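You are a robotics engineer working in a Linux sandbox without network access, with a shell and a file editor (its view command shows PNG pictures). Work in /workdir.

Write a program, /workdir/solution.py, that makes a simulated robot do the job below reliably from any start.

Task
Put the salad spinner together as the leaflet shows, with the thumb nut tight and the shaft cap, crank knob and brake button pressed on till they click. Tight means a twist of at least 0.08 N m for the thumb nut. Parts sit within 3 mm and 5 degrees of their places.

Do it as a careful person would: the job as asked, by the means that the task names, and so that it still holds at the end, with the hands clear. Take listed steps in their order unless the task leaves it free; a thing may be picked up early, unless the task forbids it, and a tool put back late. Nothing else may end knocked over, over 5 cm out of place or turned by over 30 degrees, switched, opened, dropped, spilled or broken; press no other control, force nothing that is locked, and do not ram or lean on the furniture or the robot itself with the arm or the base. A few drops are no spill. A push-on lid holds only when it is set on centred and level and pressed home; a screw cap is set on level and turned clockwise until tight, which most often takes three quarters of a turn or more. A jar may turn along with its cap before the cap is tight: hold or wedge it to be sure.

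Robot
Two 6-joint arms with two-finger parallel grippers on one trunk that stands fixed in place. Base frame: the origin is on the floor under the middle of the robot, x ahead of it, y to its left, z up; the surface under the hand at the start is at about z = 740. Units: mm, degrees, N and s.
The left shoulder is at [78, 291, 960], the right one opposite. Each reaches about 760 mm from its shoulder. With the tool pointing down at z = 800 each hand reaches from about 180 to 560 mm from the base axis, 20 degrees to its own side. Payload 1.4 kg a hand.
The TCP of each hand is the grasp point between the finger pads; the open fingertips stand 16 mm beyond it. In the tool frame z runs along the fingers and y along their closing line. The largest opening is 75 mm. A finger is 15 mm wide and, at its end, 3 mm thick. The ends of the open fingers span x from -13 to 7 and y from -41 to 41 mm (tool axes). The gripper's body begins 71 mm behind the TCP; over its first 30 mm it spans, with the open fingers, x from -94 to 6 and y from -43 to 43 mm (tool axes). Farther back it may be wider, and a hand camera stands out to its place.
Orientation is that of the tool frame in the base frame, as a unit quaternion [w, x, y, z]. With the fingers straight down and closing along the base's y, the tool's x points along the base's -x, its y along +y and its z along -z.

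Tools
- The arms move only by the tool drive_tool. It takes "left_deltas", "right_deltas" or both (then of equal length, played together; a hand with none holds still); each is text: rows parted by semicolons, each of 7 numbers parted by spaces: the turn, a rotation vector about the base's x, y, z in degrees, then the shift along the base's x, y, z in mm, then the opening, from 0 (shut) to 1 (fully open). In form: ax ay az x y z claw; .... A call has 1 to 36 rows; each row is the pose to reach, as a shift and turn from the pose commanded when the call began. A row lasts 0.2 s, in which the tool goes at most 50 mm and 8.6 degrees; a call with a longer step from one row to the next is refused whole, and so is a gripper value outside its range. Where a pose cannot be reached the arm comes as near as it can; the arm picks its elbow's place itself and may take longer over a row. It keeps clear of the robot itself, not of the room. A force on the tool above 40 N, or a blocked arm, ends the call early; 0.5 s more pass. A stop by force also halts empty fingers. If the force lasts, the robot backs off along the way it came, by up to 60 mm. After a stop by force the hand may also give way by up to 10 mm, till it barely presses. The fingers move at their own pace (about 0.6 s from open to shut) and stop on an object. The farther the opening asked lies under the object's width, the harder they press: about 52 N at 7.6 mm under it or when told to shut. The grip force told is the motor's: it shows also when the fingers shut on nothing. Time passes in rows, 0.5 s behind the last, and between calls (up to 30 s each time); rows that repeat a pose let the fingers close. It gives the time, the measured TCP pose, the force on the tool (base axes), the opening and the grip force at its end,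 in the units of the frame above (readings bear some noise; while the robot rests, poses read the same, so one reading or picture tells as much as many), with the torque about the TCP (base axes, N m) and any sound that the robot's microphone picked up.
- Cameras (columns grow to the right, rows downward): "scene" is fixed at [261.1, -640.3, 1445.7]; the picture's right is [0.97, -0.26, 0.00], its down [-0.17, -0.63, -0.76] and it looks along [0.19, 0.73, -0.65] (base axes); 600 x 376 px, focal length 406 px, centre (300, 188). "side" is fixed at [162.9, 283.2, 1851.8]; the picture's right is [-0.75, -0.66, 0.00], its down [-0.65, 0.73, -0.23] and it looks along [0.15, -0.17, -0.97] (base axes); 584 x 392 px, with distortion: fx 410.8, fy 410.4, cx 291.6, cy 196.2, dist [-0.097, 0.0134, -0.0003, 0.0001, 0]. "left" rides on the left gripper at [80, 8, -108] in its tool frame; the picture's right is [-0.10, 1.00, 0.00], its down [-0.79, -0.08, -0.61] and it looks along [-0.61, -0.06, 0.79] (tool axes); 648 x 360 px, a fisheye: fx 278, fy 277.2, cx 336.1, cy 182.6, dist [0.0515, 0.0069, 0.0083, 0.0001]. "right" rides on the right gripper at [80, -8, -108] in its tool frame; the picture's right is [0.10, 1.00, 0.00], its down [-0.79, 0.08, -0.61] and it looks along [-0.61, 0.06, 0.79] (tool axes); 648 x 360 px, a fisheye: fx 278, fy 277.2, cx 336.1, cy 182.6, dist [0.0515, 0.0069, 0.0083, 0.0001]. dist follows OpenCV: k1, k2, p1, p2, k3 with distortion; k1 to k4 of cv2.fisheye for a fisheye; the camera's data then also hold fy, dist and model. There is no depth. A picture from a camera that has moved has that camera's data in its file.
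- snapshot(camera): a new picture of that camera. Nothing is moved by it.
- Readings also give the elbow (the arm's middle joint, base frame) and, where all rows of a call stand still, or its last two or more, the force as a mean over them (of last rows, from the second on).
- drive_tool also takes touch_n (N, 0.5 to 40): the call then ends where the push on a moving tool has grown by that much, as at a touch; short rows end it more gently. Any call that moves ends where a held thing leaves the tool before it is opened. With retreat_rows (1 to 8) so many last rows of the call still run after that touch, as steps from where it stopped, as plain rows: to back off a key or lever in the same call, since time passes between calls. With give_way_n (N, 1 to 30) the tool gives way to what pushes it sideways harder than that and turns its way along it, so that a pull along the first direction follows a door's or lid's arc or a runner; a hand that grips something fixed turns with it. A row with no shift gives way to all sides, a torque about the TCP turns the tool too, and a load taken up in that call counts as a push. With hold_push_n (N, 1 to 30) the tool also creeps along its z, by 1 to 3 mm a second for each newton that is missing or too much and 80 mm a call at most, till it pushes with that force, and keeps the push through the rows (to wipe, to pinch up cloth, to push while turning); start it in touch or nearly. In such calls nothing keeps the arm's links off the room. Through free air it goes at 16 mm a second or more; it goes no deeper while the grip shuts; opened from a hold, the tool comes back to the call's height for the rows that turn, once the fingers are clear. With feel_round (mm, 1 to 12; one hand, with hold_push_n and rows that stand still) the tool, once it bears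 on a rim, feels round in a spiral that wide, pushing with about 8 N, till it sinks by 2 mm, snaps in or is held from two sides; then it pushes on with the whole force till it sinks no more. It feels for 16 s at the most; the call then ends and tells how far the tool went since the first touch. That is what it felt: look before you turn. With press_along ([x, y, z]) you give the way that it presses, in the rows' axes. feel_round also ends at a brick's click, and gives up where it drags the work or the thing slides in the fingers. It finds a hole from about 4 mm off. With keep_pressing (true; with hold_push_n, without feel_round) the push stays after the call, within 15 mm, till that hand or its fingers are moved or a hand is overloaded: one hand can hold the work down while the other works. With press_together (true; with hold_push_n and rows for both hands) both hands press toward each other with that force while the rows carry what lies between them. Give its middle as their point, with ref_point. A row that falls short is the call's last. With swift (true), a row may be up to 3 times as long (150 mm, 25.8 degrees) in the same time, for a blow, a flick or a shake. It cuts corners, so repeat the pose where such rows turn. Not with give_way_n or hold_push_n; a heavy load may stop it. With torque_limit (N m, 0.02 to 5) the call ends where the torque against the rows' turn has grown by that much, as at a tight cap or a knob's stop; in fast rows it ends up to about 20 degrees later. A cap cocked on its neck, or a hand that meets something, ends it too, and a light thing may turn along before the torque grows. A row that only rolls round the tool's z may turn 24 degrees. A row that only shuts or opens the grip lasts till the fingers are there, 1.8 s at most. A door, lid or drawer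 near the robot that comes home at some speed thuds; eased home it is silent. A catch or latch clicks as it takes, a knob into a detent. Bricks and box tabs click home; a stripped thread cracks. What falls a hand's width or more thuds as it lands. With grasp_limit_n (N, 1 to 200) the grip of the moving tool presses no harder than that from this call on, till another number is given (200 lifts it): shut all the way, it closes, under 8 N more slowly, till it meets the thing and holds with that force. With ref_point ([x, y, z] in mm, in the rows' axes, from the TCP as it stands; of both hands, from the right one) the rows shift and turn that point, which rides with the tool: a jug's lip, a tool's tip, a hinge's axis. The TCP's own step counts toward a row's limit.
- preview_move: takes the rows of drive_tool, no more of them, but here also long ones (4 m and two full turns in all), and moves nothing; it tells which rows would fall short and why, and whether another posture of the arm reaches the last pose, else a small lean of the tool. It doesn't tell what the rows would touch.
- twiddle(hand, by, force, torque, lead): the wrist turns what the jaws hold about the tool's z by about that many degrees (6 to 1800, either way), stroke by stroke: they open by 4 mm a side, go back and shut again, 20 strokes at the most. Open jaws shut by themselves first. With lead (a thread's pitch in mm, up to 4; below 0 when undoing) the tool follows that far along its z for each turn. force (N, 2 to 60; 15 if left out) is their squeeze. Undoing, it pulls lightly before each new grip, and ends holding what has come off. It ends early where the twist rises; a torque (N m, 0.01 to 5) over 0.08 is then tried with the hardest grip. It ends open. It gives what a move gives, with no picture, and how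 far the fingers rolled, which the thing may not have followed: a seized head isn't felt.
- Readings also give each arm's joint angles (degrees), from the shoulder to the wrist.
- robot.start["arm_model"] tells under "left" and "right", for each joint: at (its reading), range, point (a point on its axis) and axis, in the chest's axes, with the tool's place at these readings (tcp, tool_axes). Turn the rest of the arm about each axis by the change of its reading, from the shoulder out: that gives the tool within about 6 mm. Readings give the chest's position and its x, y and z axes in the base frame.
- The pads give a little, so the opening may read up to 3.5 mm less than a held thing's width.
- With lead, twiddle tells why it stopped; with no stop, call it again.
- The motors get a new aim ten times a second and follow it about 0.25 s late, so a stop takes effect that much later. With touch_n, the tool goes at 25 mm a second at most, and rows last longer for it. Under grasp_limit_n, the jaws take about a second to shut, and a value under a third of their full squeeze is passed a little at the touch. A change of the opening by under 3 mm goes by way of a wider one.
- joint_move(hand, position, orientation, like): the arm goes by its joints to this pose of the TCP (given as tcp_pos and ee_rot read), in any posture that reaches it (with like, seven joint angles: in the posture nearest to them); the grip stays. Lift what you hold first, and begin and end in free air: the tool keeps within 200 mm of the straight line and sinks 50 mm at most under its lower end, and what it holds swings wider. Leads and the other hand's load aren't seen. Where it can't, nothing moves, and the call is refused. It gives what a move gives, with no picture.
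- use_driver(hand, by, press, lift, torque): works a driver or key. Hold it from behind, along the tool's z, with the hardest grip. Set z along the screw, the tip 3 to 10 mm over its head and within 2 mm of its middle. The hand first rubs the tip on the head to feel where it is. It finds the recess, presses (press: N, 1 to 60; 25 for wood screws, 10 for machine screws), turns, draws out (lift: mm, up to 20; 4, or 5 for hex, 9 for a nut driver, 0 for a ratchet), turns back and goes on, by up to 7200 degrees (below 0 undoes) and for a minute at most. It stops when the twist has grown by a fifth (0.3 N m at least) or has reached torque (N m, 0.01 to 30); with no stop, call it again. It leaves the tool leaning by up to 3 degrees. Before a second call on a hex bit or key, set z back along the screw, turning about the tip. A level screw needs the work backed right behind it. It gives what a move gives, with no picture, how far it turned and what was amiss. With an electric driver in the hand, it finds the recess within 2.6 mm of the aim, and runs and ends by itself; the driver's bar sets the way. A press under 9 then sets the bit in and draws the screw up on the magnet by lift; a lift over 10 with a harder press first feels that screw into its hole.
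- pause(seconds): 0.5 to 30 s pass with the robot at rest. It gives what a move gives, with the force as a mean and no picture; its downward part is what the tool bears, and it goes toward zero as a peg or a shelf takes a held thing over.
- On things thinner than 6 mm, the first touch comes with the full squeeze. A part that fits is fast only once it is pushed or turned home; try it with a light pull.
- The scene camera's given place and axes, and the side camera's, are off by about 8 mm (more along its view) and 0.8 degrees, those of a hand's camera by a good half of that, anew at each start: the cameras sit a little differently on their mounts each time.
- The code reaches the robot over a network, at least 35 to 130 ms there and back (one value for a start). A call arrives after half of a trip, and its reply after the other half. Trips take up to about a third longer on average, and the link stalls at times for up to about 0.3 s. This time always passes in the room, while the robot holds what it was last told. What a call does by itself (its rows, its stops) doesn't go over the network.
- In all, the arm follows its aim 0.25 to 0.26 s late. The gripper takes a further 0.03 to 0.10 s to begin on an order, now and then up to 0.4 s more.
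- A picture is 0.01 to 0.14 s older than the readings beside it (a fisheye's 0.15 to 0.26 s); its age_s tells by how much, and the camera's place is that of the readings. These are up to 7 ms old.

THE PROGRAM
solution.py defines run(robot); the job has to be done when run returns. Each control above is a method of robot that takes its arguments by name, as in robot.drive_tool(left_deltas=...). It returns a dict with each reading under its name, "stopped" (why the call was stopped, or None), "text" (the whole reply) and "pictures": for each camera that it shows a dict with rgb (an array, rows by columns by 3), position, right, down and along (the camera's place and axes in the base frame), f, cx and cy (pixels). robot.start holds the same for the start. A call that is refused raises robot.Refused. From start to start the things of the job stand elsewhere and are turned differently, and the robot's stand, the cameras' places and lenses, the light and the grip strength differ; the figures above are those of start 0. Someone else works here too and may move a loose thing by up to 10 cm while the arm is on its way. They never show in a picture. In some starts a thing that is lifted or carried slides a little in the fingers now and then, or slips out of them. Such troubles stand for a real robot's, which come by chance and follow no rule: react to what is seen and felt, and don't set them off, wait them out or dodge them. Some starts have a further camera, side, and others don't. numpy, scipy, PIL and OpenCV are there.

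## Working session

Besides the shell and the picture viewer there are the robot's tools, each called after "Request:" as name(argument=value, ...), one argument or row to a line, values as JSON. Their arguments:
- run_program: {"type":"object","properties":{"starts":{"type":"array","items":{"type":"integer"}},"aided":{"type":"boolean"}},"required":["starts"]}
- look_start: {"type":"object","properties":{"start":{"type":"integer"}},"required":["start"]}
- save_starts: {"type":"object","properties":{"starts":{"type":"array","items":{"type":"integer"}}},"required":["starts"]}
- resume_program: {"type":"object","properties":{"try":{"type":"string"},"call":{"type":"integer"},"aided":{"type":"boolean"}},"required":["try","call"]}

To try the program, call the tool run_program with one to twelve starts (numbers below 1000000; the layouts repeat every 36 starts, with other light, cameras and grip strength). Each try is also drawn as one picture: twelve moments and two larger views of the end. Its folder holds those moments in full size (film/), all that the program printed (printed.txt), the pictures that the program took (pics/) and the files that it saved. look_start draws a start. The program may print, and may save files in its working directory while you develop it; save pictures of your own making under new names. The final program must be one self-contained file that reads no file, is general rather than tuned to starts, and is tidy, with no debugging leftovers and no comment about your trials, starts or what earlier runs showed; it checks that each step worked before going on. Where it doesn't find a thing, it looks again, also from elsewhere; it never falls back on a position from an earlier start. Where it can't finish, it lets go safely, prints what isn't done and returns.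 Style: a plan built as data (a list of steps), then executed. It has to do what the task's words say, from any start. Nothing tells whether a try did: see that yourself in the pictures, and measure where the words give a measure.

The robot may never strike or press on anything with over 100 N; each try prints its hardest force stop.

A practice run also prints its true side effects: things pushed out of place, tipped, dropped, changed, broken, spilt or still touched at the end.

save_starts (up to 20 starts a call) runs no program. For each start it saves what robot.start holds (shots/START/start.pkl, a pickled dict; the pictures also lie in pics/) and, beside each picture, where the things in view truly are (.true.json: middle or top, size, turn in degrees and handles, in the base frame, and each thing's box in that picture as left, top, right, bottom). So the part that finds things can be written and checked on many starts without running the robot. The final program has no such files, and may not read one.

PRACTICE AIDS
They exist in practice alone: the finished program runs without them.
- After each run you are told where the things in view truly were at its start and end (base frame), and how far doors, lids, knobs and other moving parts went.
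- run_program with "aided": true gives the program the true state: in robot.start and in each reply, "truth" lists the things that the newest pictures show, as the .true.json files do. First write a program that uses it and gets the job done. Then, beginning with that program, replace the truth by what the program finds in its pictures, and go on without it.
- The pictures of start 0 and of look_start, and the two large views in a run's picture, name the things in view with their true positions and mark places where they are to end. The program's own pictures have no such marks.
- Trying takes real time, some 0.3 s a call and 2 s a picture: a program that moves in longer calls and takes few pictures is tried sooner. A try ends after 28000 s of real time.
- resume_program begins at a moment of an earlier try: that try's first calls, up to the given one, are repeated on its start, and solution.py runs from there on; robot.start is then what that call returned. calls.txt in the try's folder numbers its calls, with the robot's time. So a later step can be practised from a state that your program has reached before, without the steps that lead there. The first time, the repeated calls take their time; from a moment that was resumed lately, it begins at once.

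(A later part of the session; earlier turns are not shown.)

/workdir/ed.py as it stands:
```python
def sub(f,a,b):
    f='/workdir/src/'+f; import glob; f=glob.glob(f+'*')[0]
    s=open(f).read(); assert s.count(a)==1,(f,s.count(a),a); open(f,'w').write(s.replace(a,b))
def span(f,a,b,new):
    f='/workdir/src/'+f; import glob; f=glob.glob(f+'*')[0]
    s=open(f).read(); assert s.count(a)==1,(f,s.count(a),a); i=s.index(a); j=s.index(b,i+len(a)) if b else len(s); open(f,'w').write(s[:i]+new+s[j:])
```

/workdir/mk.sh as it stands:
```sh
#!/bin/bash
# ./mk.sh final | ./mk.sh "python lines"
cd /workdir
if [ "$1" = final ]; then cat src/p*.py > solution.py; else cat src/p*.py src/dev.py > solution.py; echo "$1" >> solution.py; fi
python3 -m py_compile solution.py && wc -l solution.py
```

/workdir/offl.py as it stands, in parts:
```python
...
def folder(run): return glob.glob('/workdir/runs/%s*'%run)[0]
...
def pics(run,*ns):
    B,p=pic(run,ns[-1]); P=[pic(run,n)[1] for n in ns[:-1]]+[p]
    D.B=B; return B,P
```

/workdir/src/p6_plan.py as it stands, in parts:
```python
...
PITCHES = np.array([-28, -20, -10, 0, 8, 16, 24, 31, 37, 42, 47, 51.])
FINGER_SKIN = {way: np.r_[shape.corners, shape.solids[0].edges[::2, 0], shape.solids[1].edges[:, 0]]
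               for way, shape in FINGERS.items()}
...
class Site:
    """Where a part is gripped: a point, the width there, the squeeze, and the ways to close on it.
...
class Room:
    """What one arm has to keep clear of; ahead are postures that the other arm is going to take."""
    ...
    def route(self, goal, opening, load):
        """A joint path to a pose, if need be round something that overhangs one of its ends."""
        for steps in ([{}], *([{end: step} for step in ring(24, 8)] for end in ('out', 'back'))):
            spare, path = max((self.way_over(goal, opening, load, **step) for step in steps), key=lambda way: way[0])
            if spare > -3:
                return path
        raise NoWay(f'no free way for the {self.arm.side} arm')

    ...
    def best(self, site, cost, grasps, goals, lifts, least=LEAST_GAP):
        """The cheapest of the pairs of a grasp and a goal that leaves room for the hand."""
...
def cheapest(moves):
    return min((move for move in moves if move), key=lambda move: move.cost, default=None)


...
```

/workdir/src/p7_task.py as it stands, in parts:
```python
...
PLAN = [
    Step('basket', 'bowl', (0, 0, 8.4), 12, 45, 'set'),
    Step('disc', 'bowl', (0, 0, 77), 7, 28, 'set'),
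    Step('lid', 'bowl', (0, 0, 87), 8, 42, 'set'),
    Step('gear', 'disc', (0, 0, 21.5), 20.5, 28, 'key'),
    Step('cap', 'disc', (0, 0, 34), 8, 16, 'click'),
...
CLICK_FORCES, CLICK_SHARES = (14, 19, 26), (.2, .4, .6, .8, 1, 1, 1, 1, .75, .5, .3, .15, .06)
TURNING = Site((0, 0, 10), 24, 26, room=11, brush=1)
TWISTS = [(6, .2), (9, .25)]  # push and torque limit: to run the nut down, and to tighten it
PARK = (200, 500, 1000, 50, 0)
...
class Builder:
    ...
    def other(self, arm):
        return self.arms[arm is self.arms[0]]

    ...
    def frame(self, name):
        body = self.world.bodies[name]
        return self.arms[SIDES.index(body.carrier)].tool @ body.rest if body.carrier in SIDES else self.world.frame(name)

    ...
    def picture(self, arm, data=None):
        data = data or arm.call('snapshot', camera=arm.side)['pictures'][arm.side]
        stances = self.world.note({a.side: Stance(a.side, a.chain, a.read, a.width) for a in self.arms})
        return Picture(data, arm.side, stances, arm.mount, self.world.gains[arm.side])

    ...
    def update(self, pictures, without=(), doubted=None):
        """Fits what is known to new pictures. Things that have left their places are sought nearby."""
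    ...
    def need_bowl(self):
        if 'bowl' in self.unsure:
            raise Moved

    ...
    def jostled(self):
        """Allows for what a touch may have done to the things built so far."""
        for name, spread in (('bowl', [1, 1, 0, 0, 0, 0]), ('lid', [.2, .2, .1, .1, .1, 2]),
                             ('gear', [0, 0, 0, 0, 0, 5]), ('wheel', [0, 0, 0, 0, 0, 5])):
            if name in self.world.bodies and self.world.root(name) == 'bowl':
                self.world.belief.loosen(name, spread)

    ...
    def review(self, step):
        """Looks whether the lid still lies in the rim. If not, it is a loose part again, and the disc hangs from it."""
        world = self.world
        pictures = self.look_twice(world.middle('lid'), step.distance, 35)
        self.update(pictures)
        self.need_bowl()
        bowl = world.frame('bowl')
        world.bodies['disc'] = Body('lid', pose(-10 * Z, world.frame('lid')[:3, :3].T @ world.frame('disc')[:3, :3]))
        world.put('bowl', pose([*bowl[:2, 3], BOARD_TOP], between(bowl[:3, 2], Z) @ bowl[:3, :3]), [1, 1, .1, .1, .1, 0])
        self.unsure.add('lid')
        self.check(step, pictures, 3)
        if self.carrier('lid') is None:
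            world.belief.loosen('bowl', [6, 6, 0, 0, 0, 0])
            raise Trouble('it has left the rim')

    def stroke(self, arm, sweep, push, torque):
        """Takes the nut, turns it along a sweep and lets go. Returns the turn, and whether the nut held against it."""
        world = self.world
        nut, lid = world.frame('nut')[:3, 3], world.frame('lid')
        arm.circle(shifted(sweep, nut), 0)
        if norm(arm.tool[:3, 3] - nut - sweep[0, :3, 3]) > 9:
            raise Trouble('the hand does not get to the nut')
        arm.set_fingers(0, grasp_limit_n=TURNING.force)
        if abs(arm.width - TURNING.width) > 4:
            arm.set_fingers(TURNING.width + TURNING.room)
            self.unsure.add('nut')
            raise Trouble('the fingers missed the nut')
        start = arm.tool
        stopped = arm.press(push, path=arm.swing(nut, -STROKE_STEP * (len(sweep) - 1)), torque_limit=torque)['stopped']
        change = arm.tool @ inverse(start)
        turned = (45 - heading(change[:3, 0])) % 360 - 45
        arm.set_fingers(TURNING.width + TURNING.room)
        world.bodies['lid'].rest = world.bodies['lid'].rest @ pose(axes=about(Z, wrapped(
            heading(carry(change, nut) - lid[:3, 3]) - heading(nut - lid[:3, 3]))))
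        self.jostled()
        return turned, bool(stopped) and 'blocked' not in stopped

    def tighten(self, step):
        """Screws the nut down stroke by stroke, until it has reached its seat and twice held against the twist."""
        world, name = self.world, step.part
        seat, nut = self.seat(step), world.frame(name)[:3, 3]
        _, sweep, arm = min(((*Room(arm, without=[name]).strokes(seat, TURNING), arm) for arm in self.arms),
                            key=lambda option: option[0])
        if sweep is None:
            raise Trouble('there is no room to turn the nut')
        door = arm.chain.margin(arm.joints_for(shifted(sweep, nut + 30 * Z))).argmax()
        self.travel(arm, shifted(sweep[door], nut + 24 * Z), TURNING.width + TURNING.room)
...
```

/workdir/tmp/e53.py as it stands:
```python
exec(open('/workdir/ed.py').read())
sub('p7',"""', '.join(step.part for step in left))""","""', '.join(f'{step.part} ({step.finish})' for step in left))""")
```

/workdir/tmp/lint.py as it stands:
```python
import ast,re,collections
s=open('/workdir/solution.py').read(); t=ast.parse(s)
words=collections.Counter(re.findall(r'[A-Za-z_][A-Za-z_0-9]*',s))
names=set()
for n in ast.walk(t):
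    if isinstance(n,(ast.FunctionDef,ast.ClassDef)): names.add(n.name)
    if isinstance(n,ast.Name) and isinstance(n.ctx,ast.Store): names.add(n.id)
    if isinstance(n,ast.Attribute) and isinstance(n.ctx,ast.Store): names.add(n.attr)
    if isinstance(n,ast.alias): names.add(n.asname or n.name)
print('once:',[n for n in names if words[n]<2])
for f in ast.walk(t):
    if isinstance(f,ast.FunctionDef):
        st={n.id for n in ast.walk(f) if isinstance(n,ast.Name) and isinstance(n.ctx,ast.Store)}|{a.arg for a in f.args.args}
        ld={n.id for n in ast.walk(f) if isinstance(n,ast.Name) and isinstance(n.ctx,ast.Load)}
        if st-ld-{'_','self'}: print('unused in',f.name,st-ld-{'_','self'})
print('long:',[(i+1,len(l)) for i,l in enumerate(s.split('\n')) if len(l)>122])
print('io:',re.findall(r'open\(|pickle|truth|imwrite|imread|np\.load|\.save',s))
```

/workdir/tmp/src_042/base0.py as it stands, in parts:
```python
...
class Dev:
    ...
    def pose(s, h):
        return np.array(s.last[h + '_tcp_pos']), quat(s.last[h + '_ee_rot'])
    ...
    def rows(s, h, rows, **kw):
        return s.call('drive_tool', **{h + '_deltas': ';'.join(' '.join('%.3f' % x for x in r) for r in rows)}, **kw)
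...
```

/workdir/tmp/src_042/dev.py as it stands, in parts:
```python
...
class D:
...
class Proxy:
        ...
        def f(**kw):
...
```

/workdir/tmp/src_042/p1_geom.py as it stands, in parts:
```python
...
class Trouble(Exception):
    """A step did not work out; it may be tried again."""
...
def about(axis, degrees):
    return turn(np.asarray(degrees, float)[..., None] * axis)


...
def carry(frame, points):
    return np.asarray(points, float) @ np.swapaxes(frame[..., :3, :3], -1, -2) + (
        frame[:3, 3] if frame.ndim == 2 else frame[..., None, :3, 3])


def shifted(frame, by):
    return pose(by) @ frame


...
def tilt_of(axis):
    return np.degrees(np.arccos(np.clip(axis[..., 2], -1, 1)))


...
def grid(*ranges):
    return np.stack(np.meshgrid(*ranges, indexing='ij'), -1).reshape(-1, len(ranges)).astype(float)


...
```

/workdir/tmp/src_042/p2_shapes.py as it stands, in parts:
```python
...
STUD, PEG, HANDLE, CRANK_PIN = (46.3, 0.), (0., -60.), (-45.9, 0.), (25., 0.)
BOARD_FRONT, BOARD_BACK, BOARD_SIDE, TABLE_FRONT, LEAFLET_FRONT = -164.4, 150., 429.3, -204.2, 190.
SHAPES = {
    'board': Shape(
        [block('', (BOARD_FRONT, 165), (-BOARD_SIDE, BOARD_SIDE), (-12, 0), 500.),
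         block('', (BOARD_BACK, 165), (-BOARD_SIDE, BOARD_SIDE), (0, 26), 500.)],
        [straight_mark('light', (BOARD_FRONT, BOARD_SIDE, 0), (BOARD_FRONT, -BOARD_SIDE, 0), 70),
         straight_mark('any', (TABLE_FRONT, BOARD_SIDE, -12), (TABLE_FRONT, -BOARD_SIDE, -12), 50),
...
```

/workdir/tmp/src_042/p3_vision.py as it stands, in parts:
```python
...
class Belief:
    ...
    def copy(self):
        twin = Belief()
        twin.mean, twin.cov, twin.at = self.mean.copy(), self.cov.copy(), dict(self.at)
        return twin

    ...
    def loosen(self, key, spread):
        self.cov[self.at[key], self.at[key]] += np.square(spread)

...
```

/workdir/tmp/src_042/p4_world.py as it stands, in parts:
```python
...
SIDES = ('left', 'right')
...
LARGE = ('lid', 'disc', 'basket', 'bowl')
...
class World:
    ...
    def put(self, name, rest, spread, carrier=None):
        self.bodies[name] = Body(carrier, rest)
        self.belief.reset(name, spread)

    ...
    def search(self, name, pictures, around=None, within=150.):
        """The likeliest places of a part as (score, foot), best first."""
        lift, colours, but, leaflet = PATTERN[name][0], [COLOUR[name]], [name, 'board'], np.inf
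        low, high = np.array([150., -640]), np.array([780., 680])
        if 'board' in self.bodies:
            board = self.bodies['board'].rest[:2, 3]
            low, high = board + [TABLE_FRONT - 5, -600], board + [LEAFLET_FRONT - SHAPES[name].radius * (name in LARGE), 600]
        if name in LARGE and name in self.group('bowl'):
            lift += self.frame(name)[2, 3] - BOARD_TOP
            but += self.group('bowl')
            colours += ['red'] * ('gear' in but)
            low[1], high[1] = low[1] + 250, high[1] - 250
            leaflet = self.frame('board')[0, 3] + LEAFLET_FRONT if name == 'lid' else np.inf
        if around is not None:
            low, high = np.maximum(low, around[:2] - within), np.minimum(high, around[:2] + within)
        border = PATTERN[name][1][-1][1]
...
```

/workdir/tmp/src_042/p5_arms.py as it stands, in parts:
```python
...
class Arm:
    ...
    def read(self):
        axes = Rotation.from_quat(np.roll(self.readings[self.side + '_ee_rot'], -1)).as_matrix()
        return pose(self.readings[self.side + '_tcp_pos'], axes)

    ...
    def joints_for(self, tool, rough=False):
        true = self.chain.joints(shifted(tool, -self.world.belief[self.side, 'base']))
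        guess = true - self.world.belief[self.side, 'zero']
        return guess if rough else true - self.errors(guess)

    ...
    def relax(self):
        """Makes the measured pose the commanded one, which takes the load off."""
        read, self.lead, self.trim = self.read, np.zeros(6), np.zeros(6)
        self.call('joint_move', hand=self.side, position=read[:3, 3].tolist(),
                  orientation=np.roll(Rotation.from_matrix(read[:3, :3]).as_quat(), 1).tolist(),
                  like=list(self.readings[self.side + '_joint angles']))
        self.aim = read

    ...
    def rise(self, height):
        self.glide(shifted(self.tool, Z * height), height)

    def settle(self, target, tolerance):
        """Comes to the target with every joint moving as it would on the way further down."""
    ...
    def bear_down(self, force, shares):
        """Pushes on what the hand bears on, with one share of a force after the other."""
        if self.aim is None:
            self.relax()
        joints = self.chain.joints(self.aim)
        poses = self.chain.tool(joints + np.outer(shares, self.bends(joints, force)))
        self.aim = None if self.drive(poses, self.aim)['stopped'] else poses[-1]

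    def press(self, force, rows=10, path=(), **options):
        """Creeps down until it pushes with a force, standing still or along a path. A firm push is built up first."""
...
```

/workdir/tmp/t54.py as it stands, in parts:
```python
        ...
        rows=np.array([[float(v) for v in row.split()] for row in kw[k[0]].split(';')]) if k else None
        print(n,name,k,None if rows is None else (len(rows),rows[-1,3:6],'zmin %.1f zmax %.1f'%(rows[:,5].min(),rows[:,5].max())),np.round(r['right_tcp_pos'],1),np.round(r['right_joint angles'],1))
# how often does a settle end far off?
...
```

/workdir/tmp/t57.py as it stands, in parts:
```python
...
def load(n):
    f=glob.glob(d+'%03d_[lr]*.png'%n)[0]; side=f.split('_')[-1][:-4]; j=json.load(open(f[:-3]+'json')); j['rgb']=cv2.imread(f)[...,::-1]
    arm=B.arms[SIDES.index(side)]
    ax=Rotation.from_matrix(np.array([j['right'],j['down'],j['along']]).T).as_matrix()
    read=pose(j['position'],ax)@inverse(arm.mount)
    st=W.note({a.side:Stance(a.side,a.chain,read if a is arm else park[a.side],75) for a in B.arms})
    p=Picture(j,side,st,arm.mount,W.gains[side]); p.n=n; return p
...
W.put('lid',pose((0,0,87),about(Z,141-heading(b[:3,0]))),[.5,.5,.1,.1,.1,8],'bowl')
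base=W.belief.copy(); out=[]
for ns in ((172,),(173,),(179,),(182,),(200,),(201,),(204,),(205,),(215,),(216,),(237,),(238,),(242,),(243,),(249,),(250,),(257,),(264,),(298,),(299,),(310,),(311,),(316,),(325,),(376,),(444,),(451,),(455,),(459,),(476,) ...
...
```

```bash
cd /workdir; cat > tmp/e54.py <<'EOF'
exec(open('/workdir/ed.py').read())
sub('p7',"""TURNING = Site((0, 0, 10), 24, 26, room=11, brush=1)
""","""TURNING, PUSHING = Site((0, 0, 10), 24, 26, room=11, brush=1), Site((0, 0, 16), 0, 8, tip=(0, 0, 16))
MOST_RISE = 1.3  # mm that the drive shaft may stand above its place
""")
sub('p7',"""            raise Trouble('it has left the rim')
""","""            raise Trouble('it has left the rim')
        if self.shaft_rise(pictures) > MOST_RISE:
            self.push_shaft()
            raise Trouble('the drive shaft stood too high and was pushed down')

    def shaft_rise(self, pictures):
        \"\"\"How far the disc's shaft, with the gear and the cap, stands above its place in the lid.\"\"\"
        upward = np.eye(6)[2]
        self.world.belief.loosen('disc', 2 * upward)
        fit = self.world.fit(pictures, ['lid', 'wheel', 'nut', 'cap'], (2.5, 1.5, 1.5), [('disc', 3 * upward)])
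        return fit.belief['disc'][2]

    def push_shaft(self):
        \"\"\"Pushes on the cap with the fingers shut.\"\"\"
        ways, pitches = grid(PUSHING.ways, PITCHES).T
        costs, grasps = ((pitches - 8) / 22) ** 2, PUSHING.grasps(ways, pitches)
        caps = np.array([self.world.frame('cap')] * len(grasps))
        move = cheapest(Room(arm, without=['cap']).best(PUSHING, costs, grasps, caps, (0, 35)) for arm in self.arms)
        if not move:
            raise Trouble('there is no room to push the drive shaft down')
        arm = move.arm
        self.travel(arm, shifted(move.goal @ move.grasp, 35 * Z), 0)
        self.update([self.picture(arm)])
        self.need_bowl()
        try:
            arm.settle(shifted(self.world.frame('cap') @ move.grasp, 14 * Z), 1.5)
            arm.press(3, rows=12)
            arm.bear_down(PUSHING.force, CLICK_SHARES)
        finally:
            arm.relax()
            arm.rise(45)
            self.jostled()
""")
sub('p4',"""            low, high = board + [TABLE_FRONT - 5, -600], board + [LEAFLET_FRONT - SHAPES[name].radius * (name in LARGE), 600]
""","""            back = LEAFLET_FRONT - SHAPES[name].radius * (name in LARGE)
            low, high = board + [TABLE_FRONT - 5, -600], board + [back, 600]
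""")
EOF
python3 tmp/e54.py; grep -n -A12 "^def finger\|^FINGERS" src/p2*.py | head -40; cat > tmp/t58.py <<'EOF'
exec(open('/workdir/offl.py').read())
D.log=open('/dev/null','w')
for rn in sys.argv[1:]:
    ns=sorted(int(f.split('/p')[-1][:4]) for f in glob.glob(folder(rn)+'/p0*.pkl'))[-2:]
    B,P=pics(rn,*ns); W=B.world; B.look_twice=lambda *a:P; got=[]
    sr=B.shaft_rise; B.shaft_rise=lambda p:(got.append(sr(p)),0)[1]
    B.review(PLAN[-1])
    class Stop(Exception): pass
    def travel(arm,goal,opening):
        path=Room(arm,B.other(arm)).route(goal,max(arm.width,opening),np.zeros((0,3)))
        low=carry(shifted(goal,-35*Z),FINGER_SKIN[1]); k=low[:,2].argmin()
        got.append((arm.side,arm.joints_for(goal).round(),round(float(tilt_of(-goal[:3,2]))),low[k]-carry(W.frame('cap'),16*Z))); raise Stop
    B.travel=travel
    try: B.push_shaft()
    except Stop: pass
    except Trouble as t: got.append(t)
    print(rn,ns,'rise %.2f'%got[0],got[1:],flush=True)
EOF
(timeout 200 python3 tmp/t58.py 042_start170 042_start284 042_start165 042_start172 042_start166 042_start156 > tmp/a.txt 2>&1 &  timeout 200 python3 tmp/t58.py 042_start157 042_start160 042_start164 042_start169 042_start146 > tmp/b.txt 2>&1; wait); cat tmp/a.txt tmp/b.txt
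python3 - <<'EOF'
s=open('/workdir/tmp/t57.py').read()
s=s[:s.index('base=W.belief.copy()')]+'''
W.put('disc',pose((0,0,77)),[.5,.5,.12,.2,.2,0],'bowl'); yaw=about(Z,0)
W.put('gear',pose((0,0,21.5)),[.5,.5,.12,.2,.2,10],'disc'); W.put('cap',pose((0,0,34)),[.5,.5,.12,.2,.2,0],'disc')
W.put('wheel',pose((*STUD,12),about(Z,-148-141)),[.5,.5,.12,.2,.2,3],'lid'); W.put('nut',pose((*STUD,33)),[.5,.5,.3,.2,.2,0],'lid')
W.put('knob',pose((*CRANK_PIN,11)),[.5,.5,.12,.2,.2,0],'wheel'); W.put('button',pose((*PEG,11.2)),[.5,.5,.12,.2,.2,0],'lid')
B.unsure=set(); W.belief.loosen('bowl',[1,1,0,0,0,0])
for n in (540,541): B.update([load(n)])
P=[load(545),load(550)]; B.look_twice=lambda *a:P; B.push_shaft=lambda:print('would push')
sr=B.shaft_rise; B.shaft_rise=lambda p:(lambda v:(print('187 rise',v),v)[1])(sr(p))
try: B.review(PLAN[-1])
except Trouble as t: print(t)
'''
open('/workdir/tmp/t59.py','w').write(s)
EOF
timeout 200 python3 tmp/t59.py
```

```text
176:def finger(side):
177-    outline = [(6.27, 0, 15), (-5.4, 0, 15), (6.27, 2.72, 15), (-5.4, 2.72, 15),
178-               (6.27, 0, -11), (-27.6, 0, -11), (6.27, 7.3, -11), (-20, 7.3, -11)]
179-    root = outline[4:] + [(6.27, 0, -71), (-79, 0, -71), (6.27, 24, -52), (6.27, 24, -71), (-60, 20, -71), (-64, 18, -42)]
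180-    return Shape([prism('black', np.multiply(outline, (1, side, 1)), 2.5),
181-                  prism('', np.multiply(root, (1, side, 1)), 50.)])
182-
183-
184:FINGERS = {1: finger(1), -1: finger(-1)}
185-PALM = Shape([block('', (-94, 7), (-45, 45), (-105, -68), 25.), block('', (-25, 8), (-62, 62), (-82, -64), 25.),
186-              block('', (-76, -12), (-32, 32), (-190, -105), 45.), block('', (-12, 70), (-8, 8), (-124, -108), 25.),
187-              block('', (68, 104), (-22, 22), (-134, -98), 20.)])
188-
189-# The room that each thing takes up. The table and the leaflet behind it go with the board.
190-BULK = {
191-    'board': SHAPES['board'].solids + [
192-        block('', (TABLE_FRONT, 900), (-900, 900), (-50, -12), 5e3),
193-        prism('', [(x, y, z) for y in (-330, 330)
194-                   for x, z in ((LEAFLET_FRONT, -12), (400, -12), (260, 270), (400, 270))], 5e3)],
195-    'bowl': [Tube((76, 90), (0, 96), 4), rod(76, 0, 8)],
196-    'basket': [Tube((63, 80), (0, 76), 5), rod(63, 0, 4), rod(10, 0, 62)],
042_start170 [599, 601] rise -0.07 [('left', array([18., 49., 54., 33., 91.,  1.]), 42, array([-4.3,  4.2, -3.5]))]
042_start284 [879, 885] rise -0.07 [('left', array([23., 53., 51., 30., 93.,  1.]), 47, array([-3.8,  4.2, -3.9]))]
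042_start165 [640, 646] rise -0.20 [('left', array([20., 51., 50., 47., 93.,  5.]), 37, array([-4.7,  4.1, -3. ]))]
042_start172 [634, 639] rise -0.33 [('right', array([31., 51., 50., 36., 90., -2.]), 41, array([-4.7, -2.6, -3.4]))]
042_start166 [504, 506] rise -0.10 [('left', array([19., 37., 67., 72., 89.,  1.]), 8, array([-5.2,  4.5,  0.2]))]
042_start156 [482, 484] rise -0.18 [('left', array([26., 41., 60., 73., 90.,  5.]), 8, array([-6.1,  1.7,  0.2]))]
042_start157 [531, 536] rise -0.28 [('right', array([39., 47., 49., 67., 89., -1.]), 16, array([-6.4, -2.4, -0.8]))]
042_start160 [513, 515] rise 0.38 [('left', array([24., 46., 50., 70., 90.,  6.]), 8, array([-5.4,  4.3,  0. ]))]
042_start164 [639, 645] rise 0.23 [('left', array([31., 49., 49., 51., 90.,  3.]), 31, array([-3.6,  5.4, -2.4]))]
042_start169 [591, 596] rise 0.20 [('right', array([36., 48., 48., 58., 93.,  5.]), 23, array([-6.7, -0.7, -1.6]))]
042_start146 [581, 586] rise -0.04 [('left', array([33., 46., 52., 58., 89.,  0.]), 24, array([-3.7,  5.6, -1.6]))]
[492.5   9.9 752.3]
187 rise 1.4291507226844593
would push
the drive shaft stood too high and was pushed down
```

```bash
cd /workdir; cat > tmp/e55.py <<'EOF'
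exec(open('/workdir/ed.py').read())
sub('p7',"tip=(0, 0, 16))","tip=(-4, 0, 15))")
sub('p7',"MOST_RISE = 1.3  # mm that the drive shaft may stand above its place","MOST_RISE = (.9, 1.6)  # mm that the drive shaft may stand above its place, before and after a push on it")
sub('p7',"> MOST_RISE:","> MOST_RISE[any(move.site is PUSHING for move in self.tried)]:")
sub('p7',"""            arm.bear_down(PUSHING.force, CLICK_SHARES)
""","""            arm.bear_down(PUSHING.force, CLICK_SHARES)
            self.tried.append(move)
""")
sub('p7',"""        \"\"\"Looks whether the lid still lies in the rim. If not, it is a loose part again, and the disc hangs from it.\"\"\"""","""        \"\"\"Looks whether the lid and the drive shaft are still down. A lid that has left the rim is a loose part again.\"\"\"""")
EOF
python3 tmp/e55.py; ./mk.sh final; python3 tmp/lint.py; timeout 100 python3 tmp/t58.py 042_start170 042_start166; timeout 100 python3 tmp/t59.py | tail -3
cat > tmp/t60.py <<'EOF'
exec(open('/workdir/offl.py').read())
# the push routine against an ideal robot: checks the calls that it makes
D.log=open('/dev/null','w')
for rn in ('042_start170','042_start166'):
    ns=sorted(int(f.split('/p')[-1][:4]) for f in glob.glob(folder(rn)+'/p0*.pkl'))[-2:]
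    B,P=pics(rn,*ns); W=B.world; B.look_twice=lambda *a:P; B.review(PLAN[-1]); cmd={a.side:(a.aim if a.aim is not None else a.read) for a in B.arms}
    def reply(a,T,w):
        return {a.side+'_tcp_pos':T[:3,3].tolist(),a.side+'_ee_rot':np.roll(Rotation.from_matrix(T[:3,:3]).as_quat(),1).tolist(),a.side+'_width':w,'text':'','stopped':None}
    class R:
        Refused=KeyError
        def drive_tool(s,**k):
            a=next(a for a in B.arms if a.side+'_deltas' in k); rows=np.array([[float(v) for v in r.split()] for r in k[a.side+'_deltas'].split(';')]); o=cmd[a.side]
            T=pose(o[:3,3]+rows[-1,3:6],Rotation.from_rotvec(rows[-1,:3],degrees=True).as_matrix()@o[:3,:3]); cmd[a.side]=T
            r=reply(a,T,75*rows[-1,6]); a.readings.update(r)
            print('  ',a.side,len(rows),'open',rows[-1,6],'tip-cap',carry(a.tool,[-4,0,15])-carry(W.frame('cap'),16*Z),{x:np.round(v,2) for x,v in k.items() if 'deltas' not in x}); return r
        def joint_move(s,hand,**k): cmd[hand]=B.arms[SIDES.index(hand)].read; print('   relax'); return {'text':''}
    for a in B.arms: a.robot=R()
    B.picture=lambda arm:None; B.update=lambda p:None; print(rn); B.push_shaft(); print(len(B.tried),B.tried[-1].site is PUSHING)
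EOF
timeout 100 python3 tmp/t60.py
```

```text
2340 solution.py
once: ['__getitem__', '__post_init__']
long: []
io: []
042_start170 [599, 601] rise -0.07 [('left', array([18., 49., 56., 32., 91.,  1.]), 42, array([-6.5,  4.8, -6.9]))]
042_start166 [504, 506] rise -0.10 [('left', array([19., 36., 69., 71., 89.,  1.]), 8, array([-8.9,  5.7, -1.4]))]
187 rise 1.4291507226844593
would push
the drive shaft stood too high and was pushed down
042_start170
   left 11 open 0.0 tip-cap [-0.5 -1.3 38.1] {}
   left 9 open 0.0 tip-cap [-1.5 -1.   7.8] {}
   left 9 open 0.0 tip-cap [-0.4 -0.3 12.1] {}
   left 12 open 0.0 tip-cap [-0.4 -0.3 12.1] {'hold_push_n': np.int64(3), 'press_along': array([ 0., -0., -1.])}
   relax
   left 13 open 0.0 tip-cap [-2.6  0.4  8.2] {}
   relax
   left 5 open 0.0 tip-cap [-2.6  0.4 50.1] {}
1 True
042_start166
   left 9 open 0.0 tip-cap [ 0.3  0.8 33.2] {}
   left 9 open 0.0 tip-cap [-1.4 -0.4  9.6] {}
   left 9 open 0.0 tip-cap [-0.4 -0.1 12.7] {}
   left 12 open 0.0 tip-cap [-0.4 -0.1 12.7] {'hold_push_n': np.int64(3), 'press_along': array([-0.,  0., -1.])}
   relax
   left 13 open 0.0 tip-cap [-0.6 -0.  11.4] {}
   relax
   left 5 open 0.0 tip-cap [-0.1 -0.2 60.9] {}
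1 True
```

```bash
cd /workdir; sed -i 's/tip=(-4, 0, 15))/tip=(4.5, 0, 15))/' src/p7*.py; ./mk.sh final; python3 tmp/lint.py; timeout 100 python3 tmp/t58.py 042_start170 042_start166 042_start284; cp solution.py tmp/solution_044.py
diff <(cat tmp/solution_043.py) solution.py
```

```text
2340 solution.py
once: ['__getitem__', '__post_init__']
long: []
io: []
042_start170 [599, 601] rise -0.07 [('left', array([18., 51., 51., 35., 91.,  1.]), 42, array([-0.4,  3. , -1.2]))]
042_start166 [504, 506] rise -0.10 [('left', array([19., 38., 65., 73., 89.,  1.]), 8, array([-0.9,  3.1, -0.2]))]
042_start284 [879, 885] rise -0.07 [('left', array([23., 54., 47., 32., 93.,  1.]), 47, array([-0.2,  3. , -1.3]))]
853c853,854
<             low, high = board + [TABLE_FRONT - 5, -600], board + [LEAFLET_FRONT - SHAPES[name].radius * (name in LARGE), 600]
---
>             back = LEAFLET_FRONT - SHAPES[name].radius * (name in LARGE)
>             low, high = board + [TABLE_FRONT - 5, -600], board + [back, 600]
1648c1649,1650
< TURNING = Site((0, 0, 10), 24, 26, room=11, brush=1)
---
> TURNING, PUSHING = Site((0, 0, 10), 24, 26, room=11, brush=1), Site((0, 0, 16), 0, 8, tip=(4.5, 0, 15))
> MOST_RISE = (.9, 1.6)  # mm that the drive shaft may stand above its place, before and after a push on it
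2147c2149
<         """Looks whether the lid still lies in the rim. If not, it is a loose part again, and the disc hangs from it."""
---
>         """Looks whether the lid and the drive shaft are still down. A lid that has left the rim is a loose part again."""
2159a2162,2193
>         if self.shaft_rise(pictures) > MOST_RISE[any(move.site is PUSHING for move in self.tried)]:
>             self.push_shaft()
>             raise Trouble('the drive shaft stood too high and was pushed down')
> 
>     def shaft_rise(self, pictures):
>         """How far the disc's shaft, with the gear and the cap, stands above its place in the lid."""
>         upward = np.eye(6)[2]
>         self.world.belief.loosen('disc', 2 * upward)
>         fit = self.world.fit(pictures, ['lid', 'wheel', 'nut', 'cap'], (2.5, 1.5, 1.5), [('disc', 3 * upward)])
>         return fit.belief['disc'][2]
> 
>     def push_shaft(self):
>         """Pushes on the cap with the fingers shut."""
>         ways, pitches = grid(PUSHING.ways, PITCHES).T
>         costs, grasps = ((pitches - 8) / 22) ** 2, PUSHING.grasps(ways, pitches)
>         caps = np.array([self.world.frame('cap')] * len(grasps))
>         move = cheapest(Room(arm, without=['cap']).best(PUSHING, costs, grasps, caps, (0, 35)) for arm in self.arms)
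>         if not move:
>             raise Trouble('there is no room to push the drive shaft down')
>         arm = move.arm
>         self.travel(arm, shifted(move.goal @ move.grasp, 35 * Z), 0)
>         self.update([self.picture(arm)])
>         self.need_bowl()
>         try:
>             arm.settle(shifted(self.world.frame('cap') @ move.grasp, 14 * Z), 1.5)
>             arm.press(3, rows=12)
>             arm.bear_down(PUSHING.force, CLICK_SHARES)
>             self.tried.append(move)
>         finally:
>             arm.relax()
>             arm.rise(45)
>             self.jostled()
```

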